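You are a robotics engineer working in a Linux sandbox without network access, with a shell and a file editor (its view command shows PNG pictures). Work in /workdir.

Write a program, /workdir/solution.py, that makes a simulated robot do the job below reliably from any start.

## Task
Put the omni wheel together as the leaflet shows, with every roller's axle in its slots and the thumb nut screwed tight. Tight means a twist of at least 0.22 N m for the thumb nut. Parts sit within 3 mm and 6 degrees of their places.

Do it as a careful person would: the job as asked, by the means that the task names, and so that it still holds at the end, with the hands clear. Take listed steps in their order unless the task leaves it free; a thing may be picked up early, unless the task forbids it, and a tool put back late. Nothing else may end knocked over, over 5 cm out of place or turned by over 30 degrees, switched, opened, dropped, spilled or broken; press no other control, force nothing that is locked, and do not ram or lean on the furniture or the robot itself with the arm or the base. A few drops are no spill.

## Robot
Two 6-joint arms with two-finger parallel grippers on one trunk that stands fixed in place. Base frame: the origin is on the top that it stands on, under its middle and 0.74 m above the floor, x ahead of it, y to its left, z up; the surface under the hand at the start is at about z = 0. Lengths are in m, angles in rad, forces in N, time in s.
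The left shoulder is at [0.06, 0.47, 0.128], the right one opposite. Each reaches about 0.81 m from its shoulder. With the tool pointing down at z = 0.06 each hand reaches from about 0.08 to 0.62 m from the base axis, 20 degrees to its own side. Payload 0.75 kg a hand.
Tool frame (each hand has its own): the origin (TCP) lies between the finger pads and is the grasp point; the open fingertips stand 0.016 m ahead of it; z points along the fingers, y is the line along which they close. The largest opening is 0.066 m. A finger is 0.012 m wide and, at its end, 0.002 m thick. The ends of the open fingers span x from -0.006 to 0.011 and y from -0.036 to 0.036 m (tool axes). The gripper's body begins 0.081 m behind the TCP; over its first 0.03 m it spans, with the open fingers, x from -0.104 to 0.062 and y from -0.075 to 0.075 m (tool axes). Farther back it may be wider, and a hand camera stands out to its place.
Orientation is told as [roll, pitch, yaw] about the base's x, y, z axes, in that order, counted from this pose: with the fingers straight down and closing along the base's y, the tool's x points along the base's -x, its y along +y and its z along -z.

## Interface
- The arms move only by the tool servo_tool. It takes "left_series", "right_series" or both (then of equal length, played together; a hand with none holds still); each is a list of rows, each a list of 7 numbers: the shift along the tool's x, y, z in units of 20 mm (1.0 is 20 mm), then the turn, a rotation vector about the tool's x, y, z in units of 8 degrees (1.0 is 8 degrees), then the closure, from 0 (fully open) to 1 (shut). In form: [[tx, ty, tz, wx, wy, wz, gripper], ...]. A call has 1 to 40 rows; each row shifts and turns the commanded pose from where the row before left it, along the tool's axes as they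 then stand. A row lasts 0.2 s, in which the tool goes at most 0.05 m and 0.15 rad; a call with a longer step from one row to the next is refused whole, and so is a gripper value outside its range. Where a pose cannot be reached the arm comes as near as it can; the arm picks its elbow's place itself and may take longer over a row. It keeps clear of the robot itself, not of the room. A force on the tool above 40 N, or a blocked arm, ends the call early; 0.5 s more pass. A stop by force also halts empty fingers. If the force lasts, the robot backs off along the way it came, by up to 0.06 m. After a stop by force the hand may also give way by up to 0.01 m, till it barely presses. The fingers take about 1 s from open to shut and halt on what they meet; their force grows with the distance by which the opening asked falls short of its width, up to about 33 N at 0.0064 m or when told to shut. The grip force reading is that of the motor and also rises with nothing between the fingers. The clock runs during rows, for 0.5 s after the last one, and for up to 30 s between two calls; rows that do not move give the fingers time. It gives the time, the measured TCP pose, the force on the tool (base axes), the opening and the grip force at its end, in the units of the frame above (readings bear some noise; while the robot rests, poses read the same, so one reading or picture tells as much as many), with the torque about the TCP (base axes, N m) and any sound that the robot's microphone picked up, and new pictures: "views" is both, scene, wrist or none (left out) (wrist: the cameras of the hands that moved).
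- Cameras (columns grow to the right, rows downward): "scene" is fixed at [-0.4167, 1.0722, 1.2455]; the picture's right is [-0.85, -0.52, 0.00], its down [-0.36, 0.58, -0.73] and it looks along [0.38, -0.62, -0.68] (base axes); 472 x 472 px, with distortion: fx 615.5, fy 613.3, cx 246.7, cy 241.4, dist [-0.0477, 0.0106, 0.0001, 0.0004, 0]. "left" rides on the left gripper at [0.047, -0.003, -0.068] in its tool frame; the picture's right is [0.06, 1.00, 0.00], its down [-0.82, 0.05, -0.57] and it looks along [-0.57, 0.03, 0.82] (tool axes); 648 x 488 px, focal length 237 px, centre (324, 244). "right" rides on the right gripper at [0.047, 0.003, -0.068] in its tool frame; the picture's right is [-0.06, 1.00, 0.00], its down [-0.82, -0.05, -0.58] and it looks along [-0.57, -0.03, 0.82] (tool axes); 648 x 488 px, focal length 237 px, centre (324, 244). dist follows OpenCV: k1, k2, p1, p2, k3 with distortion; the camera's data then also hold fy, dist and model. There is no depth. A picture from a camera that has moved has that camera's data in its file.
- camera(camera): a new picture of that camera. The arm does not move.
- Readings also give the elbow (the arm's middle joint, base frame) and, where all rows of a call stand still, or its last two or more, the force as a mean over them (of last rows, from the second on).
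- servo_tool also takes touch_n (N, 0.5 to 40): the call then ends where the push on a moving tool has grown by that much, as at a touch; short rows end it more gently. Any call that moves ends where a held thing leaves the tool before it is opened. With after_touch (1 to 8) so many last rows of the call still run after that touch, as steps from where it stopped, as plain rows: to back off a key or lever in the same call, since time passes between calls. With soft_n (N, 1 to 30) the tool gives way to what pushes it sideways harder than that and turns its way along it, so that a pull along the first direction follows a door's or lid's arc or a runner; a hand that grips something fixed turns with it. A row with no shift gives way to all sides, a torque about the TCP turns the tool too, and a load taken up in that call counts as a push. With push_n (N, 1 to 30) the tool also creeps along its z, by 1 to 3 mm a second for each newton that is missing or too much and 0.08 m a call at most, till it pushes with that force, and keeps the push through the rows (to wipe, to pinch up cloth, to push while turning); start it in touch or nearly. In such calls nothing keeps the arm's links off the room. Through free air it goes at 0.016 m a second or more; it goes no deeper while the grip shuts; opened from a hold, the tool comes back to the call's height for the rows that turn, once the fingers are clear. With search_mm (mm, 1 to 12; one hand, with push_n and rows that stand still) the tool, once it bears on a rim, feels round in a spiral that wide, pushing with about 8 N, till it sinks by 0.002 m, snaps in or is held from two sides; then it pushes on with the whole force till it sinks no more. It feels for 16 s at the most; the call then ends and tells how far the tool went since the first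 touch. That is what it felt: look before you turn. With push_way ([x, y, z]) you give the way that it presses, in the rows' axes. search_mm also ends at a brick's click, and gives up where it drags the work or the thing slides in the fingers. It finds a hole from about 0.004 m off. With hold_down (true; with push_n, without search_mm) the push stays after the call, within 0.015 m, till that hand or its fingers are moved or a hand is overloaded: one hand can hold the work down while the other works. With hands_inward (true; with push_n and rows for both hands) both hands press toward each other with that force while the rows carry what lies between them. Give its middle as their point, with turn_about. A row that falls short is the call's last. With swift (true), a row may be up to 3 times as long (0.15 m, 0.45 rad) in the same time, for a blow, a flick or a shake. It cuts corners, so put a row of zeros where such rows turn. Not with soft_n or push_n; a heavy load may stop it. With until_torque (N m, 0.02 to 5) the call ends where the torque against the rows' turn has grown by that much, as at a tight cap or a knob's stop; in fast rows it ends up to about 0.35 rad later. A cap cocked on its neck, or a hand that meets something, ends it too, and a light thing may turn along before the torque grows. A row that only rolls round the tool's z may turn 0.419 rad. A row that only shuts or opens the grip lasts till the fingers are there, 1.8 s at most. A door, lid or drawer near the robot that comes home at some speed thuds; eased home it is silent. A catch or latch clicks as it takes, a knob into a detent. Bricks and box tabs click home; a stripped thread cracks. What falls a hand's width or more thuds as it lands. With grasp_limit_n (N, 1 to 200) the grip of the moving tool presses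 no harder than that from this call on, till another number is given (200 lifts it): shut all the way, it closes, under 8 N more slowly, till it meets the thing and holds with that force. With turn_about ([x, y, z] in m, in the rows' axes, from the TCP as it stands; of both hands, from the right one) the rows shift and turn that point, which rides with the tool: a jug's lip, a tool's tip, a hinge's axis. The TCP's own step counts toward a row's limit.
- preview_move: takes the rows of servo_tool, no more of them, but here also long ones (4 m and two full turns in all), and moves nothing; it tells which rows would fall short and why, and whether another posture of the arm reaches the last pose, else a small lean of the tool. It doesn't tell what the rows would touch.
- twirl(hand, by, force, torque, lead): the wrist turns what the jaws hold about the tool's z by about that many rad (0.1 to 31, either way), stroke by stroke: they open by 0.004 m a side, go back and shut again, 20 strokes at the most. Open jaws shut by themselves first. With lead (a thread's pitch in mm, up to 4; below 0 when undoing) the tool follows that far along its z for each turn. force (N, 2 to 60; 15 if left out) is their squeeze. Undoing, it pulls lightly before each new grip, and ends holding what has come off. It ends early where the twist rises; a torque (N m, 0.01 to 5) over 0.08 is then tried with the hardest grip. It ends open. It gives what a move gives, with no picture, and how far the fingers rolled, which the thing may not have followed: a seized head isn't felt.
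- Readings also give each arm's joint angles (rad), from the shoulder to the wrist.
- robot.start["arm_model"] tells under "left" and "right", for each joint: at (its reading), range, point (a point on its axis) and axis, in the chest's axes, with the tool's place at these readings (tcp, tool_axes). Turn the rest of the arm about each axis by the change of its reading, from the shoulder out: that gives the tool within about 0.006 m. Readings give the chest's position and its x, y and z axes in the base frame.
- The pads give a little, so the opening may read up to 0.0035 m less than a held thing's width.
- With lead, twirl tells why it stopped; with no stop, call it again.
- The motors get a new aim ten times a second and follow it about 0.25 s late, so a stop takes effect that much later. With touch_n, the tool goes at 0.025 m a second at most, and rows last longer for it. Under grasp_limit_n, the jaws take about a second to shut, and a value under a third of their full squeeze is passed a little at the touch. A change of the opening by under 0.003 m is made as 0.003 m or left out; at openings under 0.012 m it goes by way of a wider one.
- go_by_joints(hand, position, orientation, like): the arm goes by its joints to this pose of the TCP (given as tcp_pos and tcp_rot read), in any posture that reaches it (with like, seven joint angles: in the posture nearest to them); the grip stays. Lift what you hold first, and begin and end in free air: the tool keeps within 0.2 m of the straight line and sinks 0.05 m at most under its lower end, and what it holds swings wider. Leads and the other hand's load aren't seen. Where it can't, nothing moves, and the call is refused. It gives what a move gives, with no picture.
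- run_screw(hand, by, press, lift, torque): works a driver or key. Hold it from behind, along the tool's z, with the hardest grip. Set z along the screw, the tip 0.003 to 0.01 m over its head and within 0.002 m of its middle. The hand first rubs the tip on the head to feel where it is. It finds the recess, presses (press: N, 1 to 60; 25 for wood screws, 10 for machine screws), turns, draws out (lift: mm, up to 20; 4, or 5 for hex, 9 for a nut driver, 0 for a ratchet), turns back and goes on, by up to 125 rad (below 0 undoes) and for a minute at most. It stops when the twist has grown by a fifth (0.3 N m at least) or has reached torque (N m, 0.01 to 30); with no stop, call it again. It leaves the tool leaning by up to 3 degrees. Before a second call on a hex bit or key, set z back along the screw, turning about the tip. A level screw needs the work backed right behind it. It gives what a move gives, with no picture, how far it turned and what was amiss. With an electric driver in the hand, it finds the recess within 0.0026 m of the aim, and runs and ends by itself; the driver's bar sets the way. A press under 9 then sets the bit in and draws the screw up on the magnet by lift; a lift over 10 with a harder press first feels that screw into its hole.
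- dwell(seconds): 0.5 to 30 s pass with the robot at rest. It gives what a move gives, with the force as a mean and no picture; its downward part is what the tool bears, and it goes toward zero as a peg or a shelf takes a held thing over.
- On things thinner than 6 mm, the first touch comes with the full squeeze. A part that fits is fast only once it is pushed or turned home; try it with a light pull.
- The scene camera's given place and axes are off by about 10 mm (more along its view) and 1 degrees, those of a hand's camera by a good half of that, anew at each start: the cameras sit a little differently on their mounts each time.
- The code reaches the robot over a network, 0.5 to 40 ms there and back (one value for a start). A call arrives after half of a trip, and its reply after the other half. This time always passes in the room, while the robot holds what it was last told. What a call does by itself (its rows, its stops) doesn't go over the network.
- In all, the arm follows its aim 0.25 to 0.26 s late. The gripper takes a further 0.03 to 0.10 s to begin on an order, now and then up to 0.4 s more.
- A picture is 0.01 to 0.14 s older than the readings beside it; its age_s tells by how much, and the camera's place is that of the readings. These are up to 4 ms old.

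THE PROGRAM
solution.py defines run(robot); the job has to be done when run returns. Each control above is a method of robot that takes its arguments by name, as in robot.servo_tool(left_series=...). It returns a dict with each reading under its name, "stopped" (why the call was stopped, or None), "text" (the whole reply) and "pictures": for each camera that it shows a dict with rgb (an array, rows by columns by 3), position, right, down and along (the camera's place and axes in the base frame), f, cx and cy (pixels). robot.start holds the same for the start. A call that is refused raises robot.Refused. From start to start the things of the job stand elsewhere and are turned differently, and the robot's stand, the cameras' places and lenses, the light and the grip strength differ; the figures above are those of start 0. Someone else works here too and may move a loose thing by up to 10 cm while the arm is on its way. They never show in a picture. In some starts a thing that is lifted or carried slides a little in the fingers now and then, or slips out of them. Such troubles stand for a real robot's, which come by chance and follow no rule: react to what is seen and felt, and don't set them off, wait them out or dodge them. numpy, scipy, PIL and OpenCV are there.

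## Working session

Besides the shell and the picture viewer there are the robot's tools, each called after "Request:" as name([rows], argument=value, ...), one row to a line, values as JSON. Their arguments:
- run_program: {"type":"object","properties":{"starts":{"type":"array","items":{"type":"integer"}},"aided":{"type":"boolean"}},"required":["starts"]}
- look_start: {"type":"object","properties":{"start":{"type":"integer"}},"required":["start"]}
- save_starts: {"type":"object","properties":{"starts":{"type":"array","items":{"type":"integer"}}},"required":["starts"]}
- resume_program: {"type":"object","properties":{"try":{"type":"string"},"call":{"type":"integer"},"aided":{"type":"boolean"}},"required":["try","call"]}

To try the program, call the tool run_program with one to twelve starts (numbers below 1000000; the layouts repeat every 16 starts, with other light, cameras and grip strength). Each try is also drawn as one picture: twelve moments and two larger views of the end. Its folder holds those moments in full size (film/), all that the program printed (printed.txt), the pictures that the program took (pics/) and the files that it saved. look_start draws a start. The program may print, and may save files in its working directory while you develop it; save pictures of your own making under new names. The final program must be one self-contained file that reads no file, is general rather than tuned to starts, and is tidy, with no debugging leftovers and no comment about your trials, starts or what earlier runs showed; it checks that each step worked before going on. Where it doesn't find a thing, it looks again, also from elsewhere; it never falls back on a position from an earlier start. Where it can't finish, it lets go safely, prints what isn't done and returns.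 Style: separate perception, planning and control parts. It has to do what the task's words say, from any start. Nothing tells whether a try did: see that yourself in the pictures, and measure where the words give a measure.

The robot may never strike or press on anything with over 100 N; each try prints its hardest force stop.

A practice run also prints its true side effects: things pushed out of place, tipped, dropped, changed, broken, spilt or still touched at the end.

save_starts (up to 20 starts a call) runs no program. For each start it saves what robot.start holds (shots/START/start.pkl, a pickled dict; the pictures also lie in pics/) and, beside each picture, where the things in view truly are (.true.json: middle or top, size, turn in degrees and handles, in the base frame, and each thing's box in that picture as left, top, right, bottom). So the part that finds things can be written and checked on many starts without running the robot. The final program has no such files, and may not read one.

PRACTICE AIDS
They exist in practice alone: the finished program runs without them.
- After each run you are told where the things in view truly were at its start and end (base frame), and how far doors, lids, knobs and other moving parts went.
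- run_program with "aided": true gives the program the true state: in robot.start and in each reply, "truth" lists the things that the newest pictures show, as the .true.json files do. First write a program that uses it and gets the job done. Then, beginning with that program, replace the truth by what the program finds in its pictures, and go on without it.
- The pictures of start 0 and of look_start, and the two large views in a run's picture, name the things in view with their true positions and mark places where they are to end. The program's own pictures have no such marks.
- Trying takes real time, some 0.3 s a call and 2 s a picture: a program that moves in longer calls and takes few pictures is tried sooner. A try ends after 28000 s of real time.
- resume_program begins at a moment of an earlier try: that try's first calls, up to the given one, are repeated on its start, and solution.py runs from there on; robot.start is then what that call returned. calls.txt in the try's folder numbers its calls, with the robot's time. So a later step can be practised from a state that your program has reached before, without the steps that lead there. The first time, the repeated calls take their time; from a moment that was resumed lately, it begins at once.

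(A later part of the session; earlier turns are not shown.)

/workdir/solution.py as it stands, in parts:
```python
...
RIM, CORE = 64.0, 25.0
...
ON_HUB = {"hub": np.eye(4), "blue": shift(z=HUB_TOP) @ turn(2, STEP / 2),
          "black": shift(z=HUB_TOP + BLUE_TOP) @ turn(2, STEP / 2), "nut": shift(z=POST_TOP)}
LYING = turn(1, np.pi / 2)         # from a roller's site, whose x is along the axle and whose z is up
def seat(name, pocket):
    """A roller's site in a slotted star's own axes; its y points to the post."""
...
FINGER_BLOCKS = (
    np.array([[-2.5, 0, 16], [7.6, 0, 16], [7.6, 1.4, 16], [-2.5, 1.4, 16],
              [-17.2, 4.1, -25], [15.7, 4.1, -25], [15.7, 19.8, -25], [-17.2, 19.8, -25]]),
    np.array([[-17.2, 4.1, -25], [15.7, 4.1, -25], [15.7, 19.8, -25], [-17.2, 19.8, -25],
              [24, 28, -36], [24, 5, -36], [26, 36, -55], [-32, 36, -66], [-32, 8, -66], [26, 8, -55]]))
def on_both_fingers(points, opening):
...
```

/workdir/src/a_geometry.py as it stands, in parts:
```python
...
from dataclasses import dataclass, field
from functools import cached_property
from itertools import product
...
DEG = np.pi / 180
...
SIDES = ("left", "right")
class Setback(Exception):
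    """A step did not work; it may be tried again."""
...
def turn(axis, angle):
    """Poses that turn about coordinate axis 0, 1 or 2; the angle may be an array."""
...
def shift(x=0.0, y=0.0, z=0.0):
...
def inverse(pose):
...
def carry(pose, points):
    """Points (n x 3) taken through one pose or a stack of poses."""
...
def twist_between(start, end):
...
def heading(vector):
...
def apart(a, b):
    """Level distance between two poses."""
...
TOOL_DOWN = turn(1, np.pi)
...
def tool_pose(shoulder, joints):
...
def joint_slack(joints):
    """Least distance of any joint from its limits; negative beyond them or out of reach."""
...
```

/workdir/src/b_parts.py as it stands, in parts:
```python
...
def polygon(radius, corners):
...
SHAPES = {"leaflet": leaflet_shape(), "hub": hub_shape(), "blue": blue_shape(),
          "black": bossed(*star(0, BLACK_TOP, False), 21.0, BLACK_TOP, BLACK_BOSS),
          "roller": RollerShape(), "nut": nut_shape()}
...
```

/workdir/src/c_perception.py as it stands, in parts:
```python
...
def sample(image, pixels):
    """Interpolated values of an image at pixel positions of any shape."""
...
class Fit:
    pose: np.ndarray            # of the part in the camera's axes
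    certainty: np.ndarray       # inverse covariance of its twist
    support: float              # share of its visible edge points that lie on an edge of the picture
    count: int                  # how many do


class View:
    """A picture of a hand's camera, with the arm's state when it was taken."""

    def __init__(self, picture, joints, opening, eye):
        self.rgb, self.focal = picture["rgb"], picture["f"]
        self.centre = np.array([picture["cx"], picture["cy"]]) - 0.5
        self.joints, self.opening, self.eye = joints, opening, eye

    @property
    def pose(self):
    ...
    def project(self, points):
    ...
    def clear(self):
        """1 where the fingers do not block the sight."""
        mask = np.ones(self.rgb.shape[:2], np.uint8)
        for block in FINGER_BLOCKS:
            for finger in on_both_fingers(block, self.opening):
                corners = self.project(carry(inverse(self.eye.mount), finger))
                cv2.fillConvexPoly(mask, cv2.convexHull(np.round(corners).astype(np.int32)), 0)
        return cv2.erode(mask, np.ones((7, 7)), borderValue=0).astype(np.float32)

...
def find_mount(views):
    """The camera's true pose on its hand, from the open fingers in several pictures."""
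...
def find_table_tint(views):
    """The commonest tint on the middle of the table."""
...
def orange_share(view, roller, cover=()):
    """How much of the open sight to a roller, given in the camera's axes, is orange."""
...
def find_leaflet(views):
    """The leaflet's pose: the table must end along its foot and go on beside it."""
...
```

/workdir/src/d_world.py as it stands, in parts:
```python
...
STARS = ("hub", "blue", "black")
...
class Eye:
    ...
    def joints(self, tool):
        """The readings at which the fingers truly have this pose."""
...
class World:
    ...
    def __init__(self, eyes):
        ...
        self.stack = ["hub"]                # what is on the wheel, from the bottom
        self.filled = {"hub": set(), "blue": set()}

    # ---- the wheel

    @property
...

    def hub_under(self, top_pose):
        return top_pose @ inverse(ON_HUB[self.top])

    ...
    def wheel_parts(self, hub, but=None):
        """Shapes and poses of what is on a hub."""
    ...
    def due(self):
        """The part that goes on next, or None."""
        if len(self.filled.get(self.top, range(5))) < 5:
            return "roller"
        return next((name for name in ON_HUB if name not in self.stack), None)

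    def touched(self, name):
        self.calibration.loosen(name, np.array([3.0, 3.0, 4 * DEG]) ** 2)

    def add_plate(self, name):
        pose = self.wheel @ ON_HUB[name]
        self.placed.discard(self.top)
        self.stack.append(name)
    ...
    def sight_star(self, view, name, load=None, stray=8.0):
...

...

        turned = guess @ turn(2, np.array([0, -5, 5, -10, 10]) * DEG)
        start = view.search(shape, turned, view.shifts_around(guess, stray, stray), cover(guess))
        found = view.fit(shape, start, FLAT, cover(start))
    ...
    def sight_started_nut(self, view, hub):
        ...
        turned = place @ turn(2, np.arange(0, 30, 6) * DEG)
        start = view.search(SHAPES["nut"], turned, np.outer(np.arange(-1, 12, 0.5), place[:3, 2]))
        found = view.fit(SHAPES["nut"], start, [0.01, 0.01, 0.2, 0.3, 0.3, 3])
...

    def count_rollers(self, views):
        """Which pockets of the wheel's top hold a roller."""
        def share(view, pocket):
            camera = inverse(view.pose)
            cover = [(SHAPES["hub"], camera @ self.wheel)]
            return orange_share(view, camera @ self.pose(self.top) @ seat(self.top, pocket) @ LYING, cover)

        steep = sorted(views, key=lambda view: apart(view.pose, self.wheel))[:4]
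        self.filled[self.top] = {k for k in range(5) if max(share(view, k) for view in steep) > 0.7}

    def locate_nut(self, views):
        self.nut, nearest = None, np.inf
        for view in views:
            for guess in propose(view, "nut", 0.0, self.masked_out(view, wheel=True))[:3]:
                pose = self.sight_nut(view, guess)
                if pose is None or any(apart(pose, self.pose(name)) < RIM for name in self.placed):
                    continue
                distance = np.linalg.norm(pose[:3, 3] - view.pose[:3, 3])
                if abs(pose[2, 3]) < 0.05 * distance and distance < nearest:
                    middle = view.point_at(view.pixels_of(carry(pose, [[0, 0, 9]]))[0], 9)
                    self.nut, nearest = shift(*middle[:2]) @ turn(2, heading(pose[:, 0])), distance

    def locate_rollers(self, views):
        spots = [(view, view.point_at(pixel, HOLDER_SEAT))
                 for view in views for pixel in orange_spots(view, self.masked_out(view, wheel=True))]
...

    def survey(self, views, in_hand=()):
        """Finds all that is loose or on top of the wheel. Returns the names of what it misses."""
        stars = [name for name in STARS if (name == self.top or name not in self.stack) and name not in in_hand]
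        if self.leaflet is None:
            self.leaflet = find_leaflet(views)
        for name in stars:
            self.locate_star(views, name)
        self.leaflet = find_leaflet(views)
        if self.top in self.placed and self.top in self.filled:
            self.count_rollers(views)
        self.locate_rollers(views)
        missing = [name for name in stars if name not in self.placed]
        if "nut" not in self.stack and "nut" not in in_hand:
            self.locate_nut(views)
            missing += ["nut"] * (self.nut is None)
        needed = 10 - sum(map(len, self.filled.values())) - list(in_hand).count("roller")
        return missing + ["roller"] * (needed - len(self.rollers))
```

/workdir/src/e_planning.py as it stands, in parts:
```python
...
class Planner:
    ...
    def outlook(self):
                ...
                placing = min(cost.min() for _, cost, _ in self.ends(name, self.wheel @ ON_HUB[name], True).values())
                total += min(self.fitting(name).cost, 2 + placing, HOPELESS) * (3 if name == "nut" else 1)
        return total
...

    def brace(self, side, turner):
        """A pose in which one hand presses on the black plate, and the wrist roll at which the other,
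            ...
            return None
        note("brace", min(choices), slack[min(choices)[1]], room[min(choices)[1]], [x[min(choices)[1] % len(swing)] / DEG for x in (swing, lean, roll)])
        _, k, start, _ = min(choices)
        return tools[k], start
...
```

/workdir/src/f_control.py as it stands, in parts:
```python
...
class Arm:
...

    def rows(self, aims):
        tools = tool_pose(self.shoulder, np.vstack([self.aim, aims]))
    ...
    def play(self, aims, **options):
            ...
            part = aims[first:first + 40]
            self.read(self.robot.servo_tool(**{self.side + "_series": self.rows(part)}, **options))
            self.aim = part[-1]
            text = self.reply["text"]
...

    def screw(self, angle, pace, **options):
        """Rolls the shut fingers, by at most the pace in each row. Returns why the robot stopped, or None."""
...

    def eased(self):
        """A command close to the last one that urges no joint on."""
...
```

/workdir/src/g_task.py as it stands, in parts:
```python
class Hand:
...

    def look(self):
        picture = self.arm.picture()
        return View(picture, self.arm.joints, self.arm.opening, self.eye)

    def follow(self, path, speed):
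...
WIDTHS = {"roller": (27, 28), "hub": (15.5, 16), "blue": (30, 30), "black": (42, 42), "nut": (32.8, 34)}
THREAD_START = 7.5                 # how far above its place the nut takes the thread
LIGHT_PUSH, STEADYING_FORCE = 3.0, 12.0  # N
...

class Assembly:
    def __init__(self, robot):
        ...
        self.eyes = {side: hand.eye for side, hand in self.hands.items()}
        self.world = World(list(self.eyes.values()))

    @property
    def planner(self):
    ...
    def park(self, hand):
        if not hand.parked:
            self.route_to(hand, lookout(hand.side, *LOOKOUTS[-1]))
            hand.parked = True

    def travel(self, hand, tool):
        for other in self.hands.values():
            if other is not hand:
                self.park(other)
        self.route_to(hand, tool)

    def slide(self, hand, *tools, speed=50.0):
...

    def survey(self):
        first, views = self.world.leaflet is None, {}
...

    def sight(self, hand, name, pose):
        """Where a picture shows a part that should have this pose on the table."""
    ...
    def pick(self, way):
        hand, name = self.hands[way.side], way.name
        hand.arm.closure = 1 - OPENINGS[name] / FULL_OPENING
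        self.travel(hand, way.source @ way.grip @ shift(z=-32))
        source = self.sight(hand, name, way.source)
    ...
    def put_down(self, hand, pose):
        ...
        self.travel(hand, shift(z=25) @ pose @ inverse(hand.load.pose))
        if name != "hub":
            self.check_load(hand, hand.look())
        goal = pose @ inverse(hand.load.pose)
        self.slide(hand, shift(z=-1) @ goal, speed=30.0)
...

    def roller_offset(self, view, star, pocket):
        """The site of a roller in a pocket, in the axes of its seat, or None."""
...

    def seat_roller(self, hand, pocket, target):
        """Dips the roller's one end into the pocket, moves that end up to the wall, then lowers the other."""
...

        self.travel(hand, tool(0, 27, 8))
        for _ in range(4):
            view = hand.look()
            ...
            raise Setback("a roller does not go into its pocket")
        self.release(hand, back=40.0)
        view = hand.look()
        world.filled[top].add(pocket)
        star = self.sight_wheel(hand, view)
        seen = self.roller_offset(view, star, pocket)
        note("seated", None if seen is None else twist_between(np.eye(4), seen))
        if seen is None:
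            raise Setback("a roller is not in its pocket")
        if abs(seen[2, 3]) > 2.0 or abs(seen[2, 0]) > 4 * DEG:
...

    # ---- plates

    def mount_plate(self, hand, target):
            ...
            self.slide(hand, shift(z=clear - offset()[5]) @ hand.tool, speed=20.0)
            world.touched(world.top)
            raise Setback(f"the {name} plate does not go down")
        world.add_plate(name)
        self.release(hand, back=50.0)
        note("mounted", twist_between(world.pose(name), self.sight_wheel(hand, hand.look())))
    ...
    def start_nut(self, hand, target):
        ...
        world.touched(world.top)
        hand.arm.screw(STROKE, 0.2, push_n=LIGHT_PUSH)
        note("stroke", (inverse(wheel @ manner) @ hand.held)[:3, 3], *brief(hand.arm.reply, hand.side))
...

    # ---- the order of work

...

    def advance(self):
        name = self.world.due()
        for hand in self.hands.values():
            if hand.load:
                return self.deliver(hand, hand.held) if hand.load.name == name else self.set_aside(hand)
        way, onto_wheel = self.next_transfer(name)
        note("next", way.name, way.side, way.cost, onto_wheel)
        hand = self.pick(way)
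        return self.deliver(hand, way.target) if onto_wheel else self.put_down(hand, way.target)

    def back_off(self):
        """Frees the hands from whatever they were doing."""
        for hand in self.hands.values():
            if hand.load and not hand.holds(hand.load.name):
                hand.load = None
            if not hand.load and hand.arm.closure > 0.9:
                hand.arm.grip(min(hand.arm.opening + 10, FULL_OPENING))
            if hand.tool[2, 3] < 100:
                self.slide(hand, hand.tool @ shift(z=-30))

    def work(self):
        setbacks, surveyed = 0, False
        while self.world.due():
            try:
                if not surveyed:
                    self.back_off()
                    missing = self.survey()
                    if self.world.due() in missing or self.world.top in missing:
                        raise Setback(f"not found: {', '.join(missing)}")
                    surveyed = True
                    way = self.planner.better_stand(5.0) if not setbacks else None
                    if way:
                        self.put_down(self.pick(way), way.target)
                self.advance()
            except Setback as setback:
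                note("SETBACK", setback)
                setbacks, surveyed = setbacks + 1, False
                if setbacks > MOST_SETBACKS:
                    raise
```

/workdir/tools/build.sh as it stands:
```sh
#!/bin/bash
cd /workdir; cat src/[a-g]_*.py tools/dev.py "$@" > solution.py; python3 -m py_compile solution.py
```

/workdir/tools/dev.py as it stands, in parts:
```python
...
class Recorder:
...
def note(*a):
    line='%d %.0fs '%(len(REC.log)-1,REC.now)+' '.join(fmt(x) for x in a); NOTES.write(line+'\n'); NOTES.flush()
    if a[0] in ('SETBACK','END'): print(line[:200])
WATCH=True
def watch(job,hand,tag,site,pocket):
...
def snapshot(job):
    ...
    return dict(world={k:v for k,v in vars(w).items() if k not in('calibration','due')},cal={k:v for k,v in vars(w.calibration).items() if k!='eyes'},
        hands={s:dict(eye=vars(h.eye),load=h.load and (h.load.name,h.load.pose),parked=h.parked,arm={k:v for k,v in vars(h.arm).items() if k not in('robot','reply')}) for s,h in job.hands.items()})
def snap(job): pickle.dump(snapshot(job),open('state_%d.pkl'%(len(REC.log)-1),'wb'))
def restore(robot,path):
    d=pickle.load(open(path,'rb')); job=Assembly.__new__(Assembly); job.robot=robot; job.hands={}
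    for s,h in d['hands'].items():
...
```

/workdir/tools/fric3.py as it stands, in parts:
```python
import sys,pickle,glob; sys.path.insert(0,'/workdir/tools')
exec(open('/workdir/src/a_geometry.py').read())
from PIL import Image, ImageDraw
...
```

View /workdir/view/a.png

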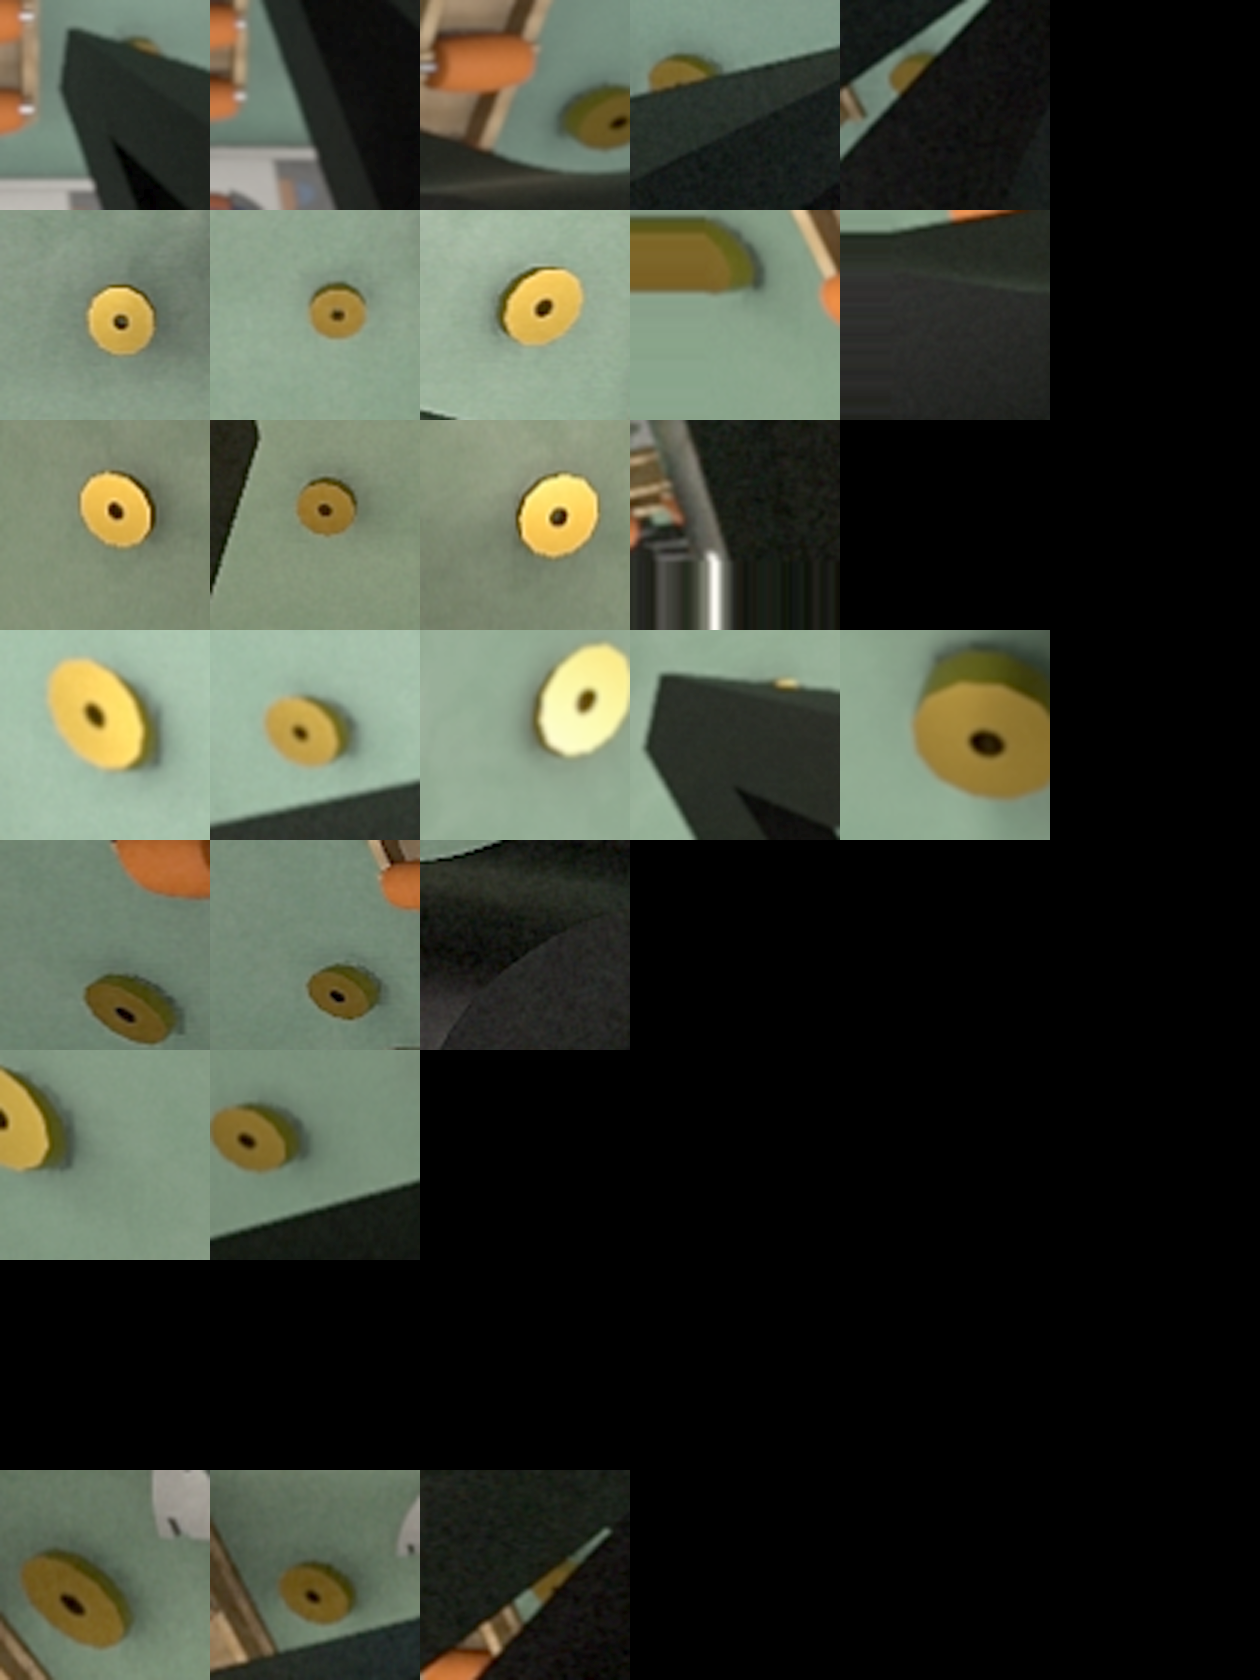

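```bash
cd /workdir/tools; cat > t_cover.py <<'E'
from t_plan import *
from mont import mont
P=[]
for k in range(16):
    w,eyes,arms=setup(k); P+=[(*w.pose(n)[:2,3],i) for i,n in enumerate(STARS) if n in w.placed]+[(*r[:2,3],3) for r in w.rollers]+([(*w.nut[:2,3],4)] if w.nut is not None else [])
P=np.array(P); w,eyes,arms=setup(0); eye=eyes['left']; w.leaflet=shift(385,0); w.rollers=[]; w.holder_seats=[]; w.placed=set(); w.nut=None; pl=Planner(w,eyes)
v0=View(R.__dict__.get('x') or pickle.load(open('/workdir/shots/0/start.pkl','rb'))['pictures']['left'],arms['left'].joints,66,eye); clear=cv2.erode(v0.clear,np.ones((25,25)),borderValue=0)
G=np.array(list(product(np.arange(0,561,20.),np.arange(-620,621,20.),[10.]))); ringp=np.r_[polygon(22,6),[[0,0]]]; pts=G[:,None]+np.c_[ringp,np.zeros(7)]
near=np.min(np.hypot(G[:,:1]-P[:,0],np.abs(G[:,1:2])-np.abs(P[:,1])),1); Wt=np.where(near<40,1,np.where(near<110,.4,0))*(np.hypot(G[:,0],G[:,1])>70)*(np.hypot(G[:,0]-60,np.abs(G[:,1])-470)>120)
def tool(p): return shift(*p[:3])@turn(2,p[4]*DEG)@turn(1,p[3]*DEG)@TOOL_DOWN
def qual(p):
    cam=tool(p)@eye.mount; q=carry(inverse(cam),pts); ok=(sample(clear,v0.project(q))>.5).all(1)&(q[...,2]>50).all(1); d=np.linalg.norm(G-cam[:3,3],axis=1); steep=cam[2,3]/d
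    a=ok*np.clip((620-d)/250,0,1)*np.clip((steep-.45)/.3,0,1); return a,a.reshape(29,-1)[:,::-1].ravel()
def able(p):
    t=tool(p); pts=carry(t,np.vstack([BODY,FINGER])); far=shift(385,0)
    gl=min((carry(inverse(shift(385,y)),pts)@SHAPES['leaflet'].faces[:,:3].T+SHAPES['leaflet'].faces[:,3]).max(-1).min() for y in (0,200))
    return joint_slack(eye.joints(t))>.12 and gl>50 and pts[:,1].min()>70 and gap_to(pts,pl.pillars)>50 and p[2]>=230
def score(S,base=[]):
    Q=np.sort(np.array([a for p in list(S)+base for a in qual(p)]),0); return Wt@(2*np.sqrt(Q[-1])+np.sqrt(Q[-2])+.3*Q[-3])/Wt.sum(),Q
def opt(S,fixed,base=[],n=2500):
    rng=np.random.default_rng(0); S=np.array(S,float); b=score(list(S)+fixed,base)[0]
    for i in range(n):
        T=S.copy(); k=rng.integers(len(S)); T[k]+=rng.normal(size=5)*[30,40,20,8,20]*rng.choice([.3,1,2]); T[k]=np.round(T[k]/5)*5
        if able(T[k]) and abs(T[k][4])<=100:
            s=score(list(T)+fixed,base)[0]
            if s>b: S,b=T,s
    return S,b
def show(S):
    s,Q=score(S); im=(np.dstack([Q[-1].reshape(29,-1)*0+(Wt.reshape(29,-1)>0)*(Q[-1].reshape(29,-1)<.15),Q[-1].reshape(29,-1),Q[-2].reshape(29,-1)])*255).astype(np.uint8); im=cv2.resize(im,None,fx=10,fy=10,interpolation=0)
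    for x,y,k in P: cv2.circle(im,(int((y+630)/2),int((x+10)/2)),2,[(0,0,0),(0,0,255),(0,0,0),(255,128,0),(255,255,0)][int(k)],-1)
    print(round(s,3)); return im[::-1,::-1]
if __name__=='__main__':
    old=[(280,200,310,4,0),(150,250,300,12,0),(280,440,280,6,0)]
    A,b=opt([old[0],old[1],(280,200,300,0,-40)],[old[2]]); print(A,b); B,b=opt([old[0],old[1],(280,300,300,0,40)],[],list(A)+[old[2]]); print(B,b)
    mont([show(old),show(list(A)+[old[2]]),show(list(B)+[old[2]]),show(list(A)+list(B)+[old[2]])],'/workdir/view/a.png',2)
E
time python3 t_cover.py
```

```text
[[320. 150. 245.  30.  50.]
 [260. 225. 245.  30.  15.]
 [260. 235. 260.  20. -40.]] 2.9839414731331413
[[395. 205. 255. -20.  -0.]
 [185. 335. 230.  30.  50.]
 [345. 270. 230.  35.  95.]] 3.235229705389872
2.279
2.984
2.554
3.235
real	0m16.070s
user	0m16.142s
sys	0m0.080s
```

View /workdir/view/a.png

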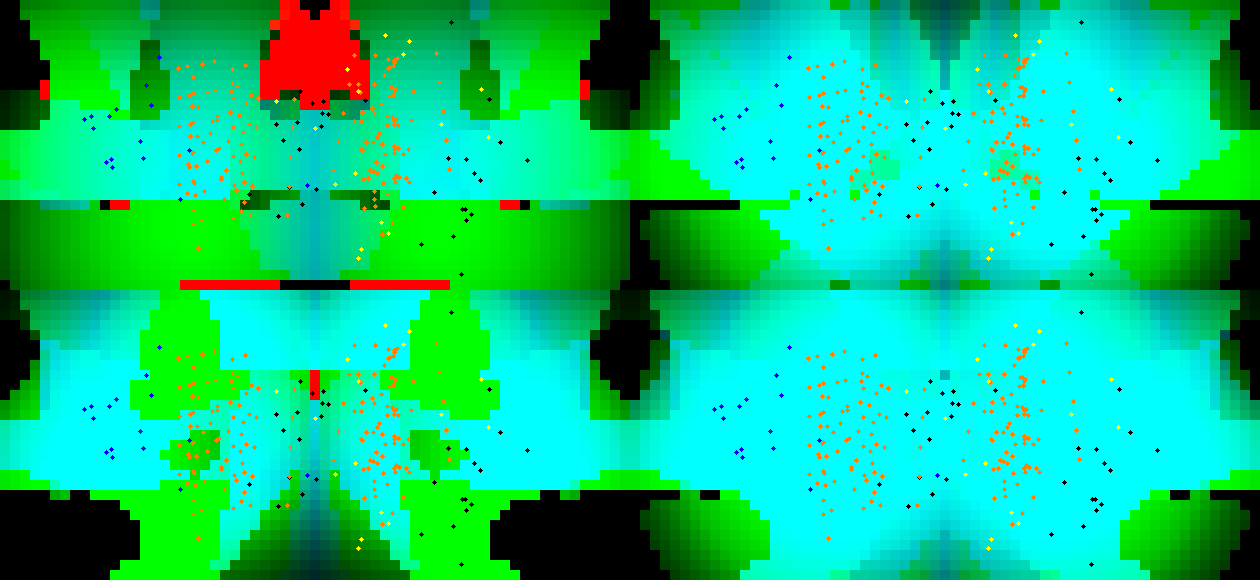

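```bash
cd /workdir; python3 - <<'E'
p='src/c_perception.py'; s=open(p).read()
s=s.replace('''    def __init__(self, picture, joints, opening, eye):
        self.rgb, self.focal = picture["rgb"], picture["f"]
        self.centre = np.array([picture["cx"], picture["cy"]]) - 0.5
        self.joints, self.opening, self.eye = joints, opening, eye
''','''    def __init__(self, picture, joints, opening, eye, blocked=()):
        self.rgb, self.focal = picture["rgb"], picture["f"]
        self.centre = np.array([picture["cx"], picture["cy"]]) - 0.5
        self.joints, self.opening, self.eye = joints, opening, eye
        self.blocked = blocked      # further convex blocks, in the tool's axes, that are in the way
''')
s=s.replace('''        for block in FINGER_BLOCKS:
            for finger in on_both_fingers(block, self.opening):
                corners = self.project(carry(inverse(self.eye.mount), finger))
                cv2.fillConvexPoly(mask, cv2.convexHull(np.round(corners).astype(np.int32)), 0)
''','''        fingers = [block for part in FINGER_BLOCKS for block in on_both_fingers(part, self.opening)]
        for block in (*fingers, *self.blocked):
            corners = self.project(carry(inverse(self.eye.mount), block))
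            cv2.fillConvexPoly(mask, cv2.convexHull(np.round(corners).astype(np.int32)), 0)
''').replace("1 where the fingers do not block the sight.","1 where the hand does not block the sight.")
open(p,'w').write(s)

p='src/d_world.py'; s=open(p).read()
s=s.replace('''    pose: np.ndarray


class World''','''    pose: np.ndarray
    setbacks: int = 0


class World''')
s=s.replace('''        self.filled = {"hub": set(), "blue": set()}
''','''        self.filled = {"hub": set(), "blue": set()}
        self.doubted = set()                # filled pockets of the top star that want a close look
        self.tight = False
''')
s=s.replace('''        """The part that goes on next, or None."""
        if len(self.filled.get(self.top, range(5))) < 5:
            return "roller"
        return next((name for name in ON_HUB if name not in self.stack), None)
''','''        """The part that goes on next, or None."""
        if len(self.filled.get(self.top, range(5))) < 5:
            return "roller"
        return next((name for name in ON_HUB if name not in self.stack), None)

    def left_to_do(self):
        rollers = 10 - sum(map(len, self.filled.values())) + len(self.doubted)
        steps = [f"seat {rollers} roller(s)"] * (rollers > 0)
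        steps += [f"mount the {name} plate" for name in STARS if name not in self.stack]
        return steps + ["put on the nut"] * ("nut" not in self.stack) + ["tighten the nut"] * (not self.tight)
''')
s=s.replace('''        turned = guess @ turn(2, np.array([0, -5, 5, -10, 10]) * DEG)
''','''        swing = 35 if name == self.top and "nut" in self.stack else 10
        turned = guess @ turn(2, np.arange(-swing, swing + 1, 5) * DEG)
''')
s=s.replace("np.outer(np.arange(-1, 12, 0.5), place[:3, 2])","np.outer(np.arange(-1, 14, 0.5), place[:3, 2])")
a=s.index("    def count_rollers"); b=s.index("    def locate_nut")
s=s[:a]+'''    def count_rollers(self, views):
        """Casts doubt on those pockets of the wheel's top that do not look as they should."""
        def share(view, pocket):
            camera = inverse(view.pose)
            cover = [(SHAPES["hub"], camera @ self.wheel)]
            return orange_share(view, camera @ self.pose(self.top) @ seat(self.top, pocket) @ LYING, cover)

        steep = sorted(views, key=lambda view: apart(view.pose, self.wheel))[:4]
        orange = {k for k in range(5) if max(share(view, k) for view in steep) > 0.7}
        self.doubted |= orange ^ self.filled[self.top]
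        self.filled[self.top] |= orange

    def locate_slipped_plate(self, views, name):
        """Finds a plate that has slid down the post by itself."""
        below = self.top
        self.stack.append(name)
        self.locate_star(views, name)
        if name in self.placed:
            self.placed.discard(below)
            self.doubted.clear()
        else:
            self.stack.pop()

'''+s[b:]
a=s.index("    def survey(self")
s=s[:a]+'''    def survey(self, views, in_hand=()):
        """Finds all that is loose or on top of the wheel. Returns the names of what it misses."""
        if self.leaflet is None:
            self.leaflet = find_leaflet(views)
        for name in STARS:
            if (name == self.top or name not in self.stack) and name not in in_hand:
                self.locate_star(views, name)
        if self.due() in STARS and self.due() not in (*self.placed, *in_hand):
            self.locate_slipped_plate(views, self.due())
        self.leaflet = find_leaflet(views)
        if self.top in self.placed and self.top in self.filled:
            self.count_rollers(views)
        self.locate_rollers(views)
        if "nut" not in in_hand:
            self.locate_nut(views)
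        if self.nut is not None and "nut" in self.stack:
            self.stack.remove("nut")
        wanted = [self.top] + [name for name in ON_HUB if name not in self.stack]
        wanted += ["roller"] * (10 - sum(map(len, self.filled.values())))
        for name in (*self.placed, *in_hand, *["nut"] * (self.nut is not None), *["roller"] * len(self.rollers)):
            if name in wanted:
                wanted.remove(name)
        return wanted
'''
open(p,'w').write(s)

p='src/e_planning.py'; s=open(p).read()
s=s.replace('''                total += min(self.fitting(name).cost, 2 + placing, HOPELESS) * (3 if name == "nut" else 1)''','''                direct = self.fitting(name).cost if self.world.knows(name) else HOPELESS
                total += min(direct, 2 + placing) * (3 if name == "nut" else 1)''')
s=s.replace('''        note("brace", min(choices), slack[min(choices)[1]], room[min(choices)[1]], [x[min(choices)[1] % len(swing)] / DEG for x in (swing, lean, roll)])
''','''        note("brace", np.round(min(choices), 2), slack[min(choices)[1]], room[min(choices)[1]], np.round([x[min(choices)[1] % len(swing)] / DEG for x in (swing, lean, roll)]))
''')
s=s.replace('''    def brace(self, side, turner):''','''    def turner(self):
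        """The side that best turns the nut on the stud."""
        ends = self.ends("nut", self.wheel @ ON_HUB["nut"], True)
        return min(SIDES, key=lambda side: ends[side][1].min())

    def brace(self, side, turner):''')
open(p,'w').write(s)
p='src/d_world.py'; s=open(p).read()
s=s.replace('''    def hub_under(self''','''    def knows(self, name):
        """Whether such a part is known to lie somewhere."""
        return {"nut": self.nut is not None, "roller": bool(self.rollers)}.get(name, name in self.placed)

    def hub_under(self''')
open(p,'w').write(s)

p='src/f_control.py'; s=open(p).read()
s=s.replace('''            self.read(self.robot.servo_tool(**{self.side + "_series": self.rows(part)}, **options))
''','''            self.send(self.rows(part), **options)
''')
s=s.replace('''    def rows(self, aims):''','''    def send(self, rows, **options):
        try:
            self.read(self.robot.servo_tool(**{self.side + "_series": rows}, **options))
        except self.robot.Refused as refusal:
            raise Setback(f"the {self.side} arm refused: {refusal}") from None

    def rows(self, aims):''')
a=s.index("    def screw(self"); b=s.index("    def eased(self")
s=s[:a]+'''    def roll(self, angle, pace=0.3, **options):
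        """Rolls the wrist alone, by at most the pace in each row. Returns the torque that then opposes it."""
        count = int(np.ceil(abs(angle) / pace)) or 1
        still = [0] * 6 + [self.closure]
        self.send([[0] * 5 + [angle / count / (8 * DEG), self.closure]] * count + [still] * 2, **options)
        self.aim = self.aim + [0, 0, 0, 0, 0, angle]
        if stop := self.reply["stopped"]:
            self.anchor()
            raise Setback(f"the {self.side} wrist was stopped: {stop}")
        return -np.sign(angle) * tool_pose(self.shoulder, self.joints)[:3, 2] @ self.reply[self.side + "_ft_torque"]

    def press(self, force, way):
        """Presses along a direction of the tool's axes, and keeps pressing until the arm is next moved."""
        self.send([[0] * 6 + [self.closure]] * 15, push_n=force, push_way=way.tolist(), hold_down=True)

'''+s[b:]
open(p,'w').write(s)

p='src/g_task.py'; s=open(p).read()
s=s.replace('''    def look(self):
        picture = self.arm.picture()
        return View(picture, self.arm.joints, self.arm.opening, self.eye)
''','''    def look(self, past_load=False):
        picture = self.arm.picture()
        blocked = [carry(self.load.pose, OUTLINES[self.load.name])] if past_load and self.load else []
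        return View(picture, self.arm.joints, self.arm.opening, self.eye, blocked)
''')
a=s.index("THREAD_START = "); b=s.index("class Assembly:")
s=s[:a]+'''PITCH, THREAD_START = 1.25, 7.5    # of the stud, and how far above its place the nut takes the thread
LIGHT_PUSH, STEADYING_FORCE = 3.0, 12.0      # N
ENOUGH_TWIST, AIMED_TWIST = 0.27, 0.33       # N m; the task asks for 0.22
SEAT_STIFFNESS = 0.7                         # N m for each radian of the nut on its seat
SAFE_LEVEL = 120.0                 # a hand up here, with a roller in it, clears all that stands on the table
MOST_SETBACKS = 12
REST = (280, 440, 280, 6, 0)       # x, y, z, pitch and yaw (degrees) of the left hand; the right one mirrors it
LOOKOUTS = (((320, 150, 245, 30, 50), (260, 225, 245, 30, 15), (260, 235, 260, 20, -40), REST),
            ((380, 205, 255, -20, 0), (185, 335, 230, 30, 50), (345, 270, 230, 35, 95), REST))


def lookout(side, x, y, z, pitch, yaw):
    sign = 1 if side == "left" else -1
    return shift(x, sign * y, z) @ turn(2, sign * yaw * DEG) @ turn(1, pitch * DEG) @ TOOL_DOWN


'''+s[b:]
s=s.replace("lookout(hand.side, *LOOKOUTS[-1])","lookout(hand.side, *REST)")
s=s.replace('''        self.world = World(list(self.eyes.values()))
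''','''        self.world = World(list(self.eyes.values()))
        self.setbacks = 0
''')
s=s.replace('''    def travel(self, hand, tool):
        for other in self.hands.values():
            if other is not hand:
                self.park(other)
        self.route_to(hand, tool)
''','''    def other(self, hand):
        return next(other for other in self.hands.values() if other is not hand)

    def travel(self, hand, tool):
        self.park(self.other(hand))
        self.route_to(hand, tool)
''')
a=s.index("    def survey(self):"); b=s.index("    def sight(self, hand")
s=s[:a]+'''    def look_round(self, lookouts):
        views = []
        for hand in sorted(self.hands.values(), key=lambda hand: abs(hand.tool[1, 3])):
            if not hand.load:
                hand.arm.grip(FULL_OPENING)
            own = []
            for place in lookouts:
                self.route_to(hand, lookout(hand.side, *place))
                own.append(hand.look(past_load=True))
            hand.parked = True
            if self.world.leaflet is None:
                hand.eye.mount, hand.eye.table_tint = find_mount(own), find_table_tint(own)
            views += own
        return views

    def survey(self):
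        """Looks for everything, and again from elsewhere if something is missing."""
        world, views = self.world, []
        in_hand = [hand.load.name for hand in self.hands.values() if hand.load]
        for lookouts in LOOKOUTS:
            views += self.look_round(lookouts)
            missing = world.survey(views, in_hand)
            note("survey", missing, world.doubted)
            if not missing:
                break
        if world.due() == "nut" and "nut" in missing:
            world.stack.append("nut")       # it may have dropped onto the stud; a close look will tell

'''+s[b:]
s=s.replace('''        hand.arm.closure = 1 - OPENINGS[name] / FULL_OPENING
        self.travel(hand, way.source @ way.grip @ shift(z=-32))''','''        in_pocket = name == "roller" and apart(way.source, self.world.wheel) < RIM
        hand.arm.closure = 1 - (WIDTHS[name][1] + 9 if in_pocket else OPENINGS[name]) / FULL_OPENING
        self.travel(hand, way.source @ way.grip @ shift(z=-32))''')
s=s.replace('''        if name != "hub":
            self.check_load(hand, hand.look())
        goal = pose''','''        if name != "hub" and (seen := self.world.sight_load(hand.look(), hand.load)) is not None:
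            hand.load.pose = seen
        goal = pose''')
a=s.index("    def roller_offset("); b=s.index("    def seat_roller(")
s=s[:a]+'''    def check_pocket(self, hand, pocket):
        """Finds out from close by whether a pocket's roller is seated, lies loose on the wheel, or is not there."""
        world, top, view = self.world, self.world.top, hand.look()
        star = self.sight_wheel(hand, view)
        site, cover = star @ seat(top, pocket), world.wheel_parts(world.hub_under(star), but=(top, pocket))
        seen = world.sight_roller(view, site, cover, stray=8.0, swings=(0, -6, 6, -15, 15))
        miss = None if seen is None else inverse(site) @ seen
        note("seated", None if seen is None else twist_between(site, seen))
        world.doubted.discard(pocket)
        if miss is None or miss[2, 3] > 1.2 or abs(miss[1, 3]) > 2.5 or np.abs(miss[1:3, 0]).max() > 5 * DEG:
            world.filled[top].discard(pocket)
            if seen is None:
                raise Setback("a roller is not in its pocket")
            world.rollers.append(seen)

    def inspect(self, pocket):
        site = self.world.pose(self.world.top) @ seat(self.world.top, pocket)
        ends = self.planner.ends("roller", site, True)
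        side = min(SIDES, key=lambda side: ends[side][1].min())
        poses, cost, _ = ends[side]
        grip, manner = np.unravel_index(cost.argmin(), cost.shape)
        self.travel(self.hands[side], poses[manner] @ GRIPS["roller"][0][grip] @ shift(z=-45))
        self.check_pocket(self.hands[side], pocket)

'''+s[b:]
s=s.replace('''        self.travel(hand, tool(0, 27, 8))
        for _ in range(4):''','''        high = tool(0, SAFE_LEVEL - tool(0, 0, 8)[2, 3], 8)
        if joint_slack(hand.eye.joints(high)) > 0:
            self.travel(hand, high)
            site = self.sight_wheel(hand, hand.look(), stray=12.0) @ seat(top, pocket)
        self.travel(hand, tool(0, 27, 8))
        for _ in range(4):''')
a=s.index('''        self.release(hand, back=40.0)'''); b=s.index("    # ---- plates")
s=s[:a]+'''        world.filled[top].add(pocket)
        world.doubted.add(pocket)
        self.release(hand, back=40.0)
        self.check_pocket(hand, pocket)

'''+s[b:]
s=s.replace('''            world.touched(world.top)
            raise Setback(f"the {name} plate does not go down")''','''            world.touched(world.top)
            if hand.load.setbacks:
                world.doubted |= world.filled[world.top]
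            raise Setback(f"the {name} plate does not go down")''')
a=s.index('''        hand.arm.screw(STROKE, 0.2'''); b=s.index("    # ---- the order of work")
s=s[:a]+'''        hand.arm.roll(STROKE, 0.2, push_n=LIGHT_PUSH)
        note("stroke", (inverse(wheel @ manner) @ hand.held)[:3, 3], *brief(hand.arm.reply, hand.side))
        self.leave_nut(hand)
        hand.load = None
        world.stack.append("nut")

    def leave_nut(self, hand):
        hand.arm.anchor()
        hand.arm.grip(OPENINGS["nut"])
        self.world.touched(self.world.top)

    def sight_started_nut(self, hand):
        """The pose of the nut on the stud, and its gap from the black plate."""
        world, view = self.world, hand.look()
        wheel = world.hub_under(self.sight_wheel(hand, view))
        seen = world.sight_started_nut(view, wheel)
        if seen is None:
            world.stack.remove("nut")
            raise Setback("the nut is not on the stud")
        note("gap", seen[2, 3], heading(seen[:, 0]) / DEG, heading(wheel[:, 0]) / DEG, tr(hand.arm.reply))
        return wheel @ ON_HUB["nut"] @ shift(z=seen[2, 3]) @ turn(2, heading(seen[:, 0])), seen[2, 3]

    def grasp_nut(self, hand, nut, roll):
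        """Grips the nut on the stud by its flats, with about the given wrist roll."""
        tools = like_poses("nut", nut, True)[0] @ GRIPS["nut"][0][0]
        tool = hand.coaxial(tools[np.abs(hand.eye.joints(tools)[:, 5] - roll).argmin()])
        if hand.tool[2, 3] > tool[2, 3] + 12:
            self.travel(hand, shift(z=10) @ tool)
        hand.arm.roll(hand.eye.joints(tool)[5] - hand.arm.joints[5])
        self.slide(hand, tool, speed=20.0)
        hand.settle(tool, tool, (0.6, 0.9, 0.9), tries=5)
        note("at nut", twist_between(tool, hand.tool))
        hand.arm.grip(0.0)
        if not hand.holds("nut"):
            raise Setback("the fingers have missed the nut")

    def run_nut_down(self, hand):
        """Turns the nut in long strokes until it is about to meet the black plate. Returns its pose."""
        for _ in range(14):
            nut, gap = self.sight_started_nut(hand)
            if gap < 0.45:
                return nut
            angle = min(STROKE, (gap - 0.1) / PITCH * 2 * np.pi)
            self.grasp_nut(hand, nut, -angle / 2)
            before = hand.tool
            hand.arm.roll(angle, push_n=LIGHT_PUSH)
            note("stroke", hand.tool[:3, 3] - before[:3, 3], *brief(hand.arm.reply, hand.side))
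            self.leave_nut(hand)
        raise Setback("the nut does not run down")

    def steady_wheel(self, hand, tool):
        """Presses the shut fingers on the black plate."""
        world = self.world
        manner = inverse(world.wheel) @ tool
        hand.arm.closure = 1.0
        self.route_to(hand, brace_approach(tool))
        seen = world.sight_star(hand.look(), world.top, stray=12.0)
        if seen is not None and abs(heading((inverse(tool @ inverse(manner)) @ world.hub_under(seen))[:, 0])) < 8 * DEG:
            tool = world.hub_under(seen) @ manner
        self.slide(hand, shift(z=8) @ tool, shift(z=2) @ tool, speed=20.0)
        note("brace at", (hand.tool @ shift(z=16) - tool @ shift(z=16))[:3, 3])
        hand.arm.press(STEADYING_FORCE, -hand.tool[2, :3])
        note("braced", (hand.tool @ shift(z=16) - tool @ shift(z=16))[:3, 3], *brief(hand.arm.reply, hand.side))

    def twist_nut(self, hand, friction):
        """One short stroke, in steps that shrink as the twist grows. Returns the greatest twist that held."""
        turned, twist, most = 0.0, 0.0, 0.0
        while turned < SHORT_STROKE - 1e-6 and most < AIMED_TWIST and twist > most - 0.12:
            step = min(np.clip(0.6 * (AIMED_TWIST - twist) / SEAT_STIFFNESS, 2 * DEG, 12 * DEG), SHORT_STROKE - turned)
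            step = step if turned else 4 * DEG
            twist = hand.arm.roll(step, 3 * DEG) - friction
            if twist > ENOUGH_TWIST:
                twist = (twist + hand.arm.roll(0.2 * DEG) - friction + hand.arm.roll(0.2 * DEG) - friction) / 3
            turned, most = turned + step, max(most, twist)
            note("twist", turned / DEG, twist, hand.arm.opening, [t[2] for t in tr(hand.arm.reply)], brief(hand.arm.reply, hand.side)[-1])
        return most

    def tighten(self):
        """Runs the nut down, then tightens it while the other hand keeps the wheel from turning."""
        world = self.world
        hand = next((hand for hand in self.hands.values() if apart(hand.tool, world.wheel) < 20), None)
        if hand is None:
            hand = self.hands[self.planner.turner()]
            hand.arm.closure = 1 - OPENINGS["nut"] / FULL_OPENING
            tools = like_poses("nut", world.wheel @ ON_HUB["nut"], True)[0] @ GRIPS["nut"][0][0]
            self.travel(hand, shift(z=30) @ tools[np.abs(hand.eye.joints(tools)[:, 5]).argmin()])
        nut, helper = self.run_nut_down(hand), self.other(hand)
        plan = self.planner.brace(helper.side, hand.side)
        if plan is None:
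            raise Setback("no hand can steady the wheel")
        brace, roll = plan
        friction = np.mean([hand.arm.roll(step * DEG) for step in (-10, 4, 1, 1, 1, 1, 1)][1:])
        note("friction", friction)
        self.grasp_nut(hand, nut, roll)
        try:
            self.steady_wheel(helper, brace)
            for _ in range(6):
                self.leave_nut(hand)
                self.grasp_nut(hand, self.sight_started_nut(hand)[0], roll)
                if (twist := self.twist_nut(hand, friction)) >= AIMED_TWIST:
                    break
        finally:
            self.leave_nut(hand)
            helper.arm.anchor()
            self.slide(helper, shift(z=10) @ helper.tool, brace_approach(helper.tool))
            self.park(helper)
        if twist < ENOUGH_TWIST or self.sight_started_nut(hand)[1] > 1.0:
            raise Setback("the nut does not get tight")
        world.tight = True

'''+s[b:]
a=s.index("    def advance(self):")
s=s[:a]+'''    def advance(self):
        """Does the next step of the job."""
        world, name = self.world, self.world.due()
        for hand in self.hands.values():
            if hand.load:
                if hand.load.name == name and hand.load.setbacks < 2 and world.knows(world.top) and not world.doubted:
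                    return self.deliver(hand, hand.held)
                return self.set_aside(hand)
        if not world.knows(world.top):
            raise Setback("the wheel is not to be seen")
        if world.doubted:
            return self.inspect(min(world.doubted))
        if name is None:
            return self.tighten()
        if not world.knows(name):
            raise Setback(f"the next part ({name}) is not to be seen")
        way, onto_wheel = self.next_transfer(name)
        note("next", way.name, way.side, way.cost, onto_wheel)
        hand = self.pick(way)
        return self.deliver(hand, way.target) if onto_wheel else self.put_down(hand, way.target)

    def stand_hub_well(self):
        """Moves the bare hub if the arms work much better at another place."""
        world = self.world
        if world.knows("hub") and not world.filled["hub"] and not any(hand.load for hand in self.hands.values()):
            if way := self.planner.better_stand(5.0):
                note("stand", way.side, way.cost, way.source[:2, 3], way.target[:2, 3])
                self.put_down(self.pick(way), way.target)

    def back_off(self):
        """Frees the hands from whatever they were doing."""
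        for hand in self.hands.values():
            if hand.load and not hand.holds(hand.load.name):
                hand.load = None
            if hand.load:
                hand.load.setbacks += 1
            elif hand.arm.closure > 0.9:
                hand.arm.grip(min(hand.arm.opening + 10, FULL_OPENING))
            if hand.tool[2, 3] < SAFE_LEVEL:
                path = self.planner.line(hand.side, [hand.tool, hand.tool @ shift(z=-30)])
                hand.follow(self.planner.rise(hand.side, hand.arm.joints, SAFE_LEVEL) if path is None else path, 50.0)

    def work(self):
        """Works until the wheel is done or too much has gone wrong; after each setback it looks round anew."""
        surveyed = False
        while not self.world.tight and self.setbacks <= MOST_SETBACKS:
            try:
                if not surveyed:
                    self.back_off()
                    self.survey()
                    surveyed = True
                    self.stand_hub_well()
                self.advance()
            except Setback as setback:
                note("SETBACK", setback)
                print(f"Setback: {setback}")
                self.setbacks, surveyed = self.setbacks + 1, False

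    def withdraw(self):
        """Puts down what the hands hold and takes them out of the way."""
        steps = [self.back_off] + [partial(self.set_aside, hand) for hand in self.hands.values() if hand.load]
        for step in steps + [partial(self.park, hand) for hand in self.hands.values()]:
            try:
                step()
            except Setback as setback:
                print(f"While withdrawing: {setback}")


def run(robot):
    job = Assembly(robot)
    try:
        job.work()
    finally:
        job.withdraw()
    left = job.world.left_to_do()
    print(f"Not done: {', '.join(left)}." if left else "The wheel is assembled and its nut is tight.")
'''
open(p,'w').write(s)
p='src/a_geometry.py'; s=open(p).read()
s=s.replace("from functools import cached_property","from functools import cached_property, partial")
open(p,'w').write(s)
p='tools/dev.py'; s=open(p).read()
s=s.replace("if a[0] in ('SETBACK','END'): print(line[:200])","if a[0]=='END': print(line[:200])").replace("WATCH=True","WATCH=False").replace("h.load and (h.load.name,h.load.pose)","h.load and (h.load.name,h.load.pose,h.load.setbacks)").replace("job.robot=robot; job.hands={}","job.robot=robot; job.hands={}; job.setbacks=0")
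s+='''_advance=Assembly.advance
def advance(s): snap(s); REC.save(); return _advance(s)
Assembly.advance=advance; real_run=run
'''
open(p,'w').write(s)
E
cat > tools/p_main.py <<'E'
def run(robot): dev(robot,real_run)
E
cat > tools/p_nut.py <<'E'
MOST_SETBACKS=1
def run(robot):
    def body(robot):
        job=restore(robot,'/workdir/runs/015_start15/state_372.pkl')
        job.advance(); job.advance(); job.withdraw(); print(job.world.left_to_do())
    dev(robot,body)
E
tools/build.sh tools/p_nut.py; python3 -m pyflakes solution.py 2>/dev/null | head; sed -n '/def start_nut/,/def leave_nut/p' src/g_task.py
```

```text
    def start_nut(self, hand, target):
        """Sets the nut on the stud and gives it its first stroke."""
        world = self.world
        manner = inverse(world.wheel) @ target
        manner = manner @ turn(2, hand.eye.joints(target @ inverse(hand.load.pose))[5] + STROKE / 2)

        def tool(up):
            return shift(z=up) @ wheel @ manner @ inverse(hand.load.pose)

        wheel, over = world.wheel, STUD_TOP - POST_TOP + 2
        self.travel(hand, tool(over + 6))
        view = hand.look()
        self.check_load(hand, view)
        wheel = world.hub_under(self.sight_wheel(hand, view))
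        note("nut in hand", hand.load.pose[:3, 3], slant(hand.held) / DEG)
        self.slide(hand, tool(over), speed=10.0)
        hand.settle(tool(over), wheel, (0.5, 0.5, 1))
        note("over", (inverse(wheel @ manner) @ hand.held)[:3, 3])
        self.slide(hand, tool(THREAD_START + 1), speed=8.0)
        note("down", (inverse(wheel @ manner) @ hand.held)[:3, 3])
        world.touched(world.top)
        hand.arm.roll(STROKE, 0.2, push_n=LIGHT_PUSH)
        note("stroke", (inverse(wheel @ manner) @ hand.held)[:3, 3], *brief(hand.arm.reply, hand.side))
        self.leave_nut(hand)
        hand.load = None
        world.stack.append("nut")

    def leave_nut(self, hand):
```

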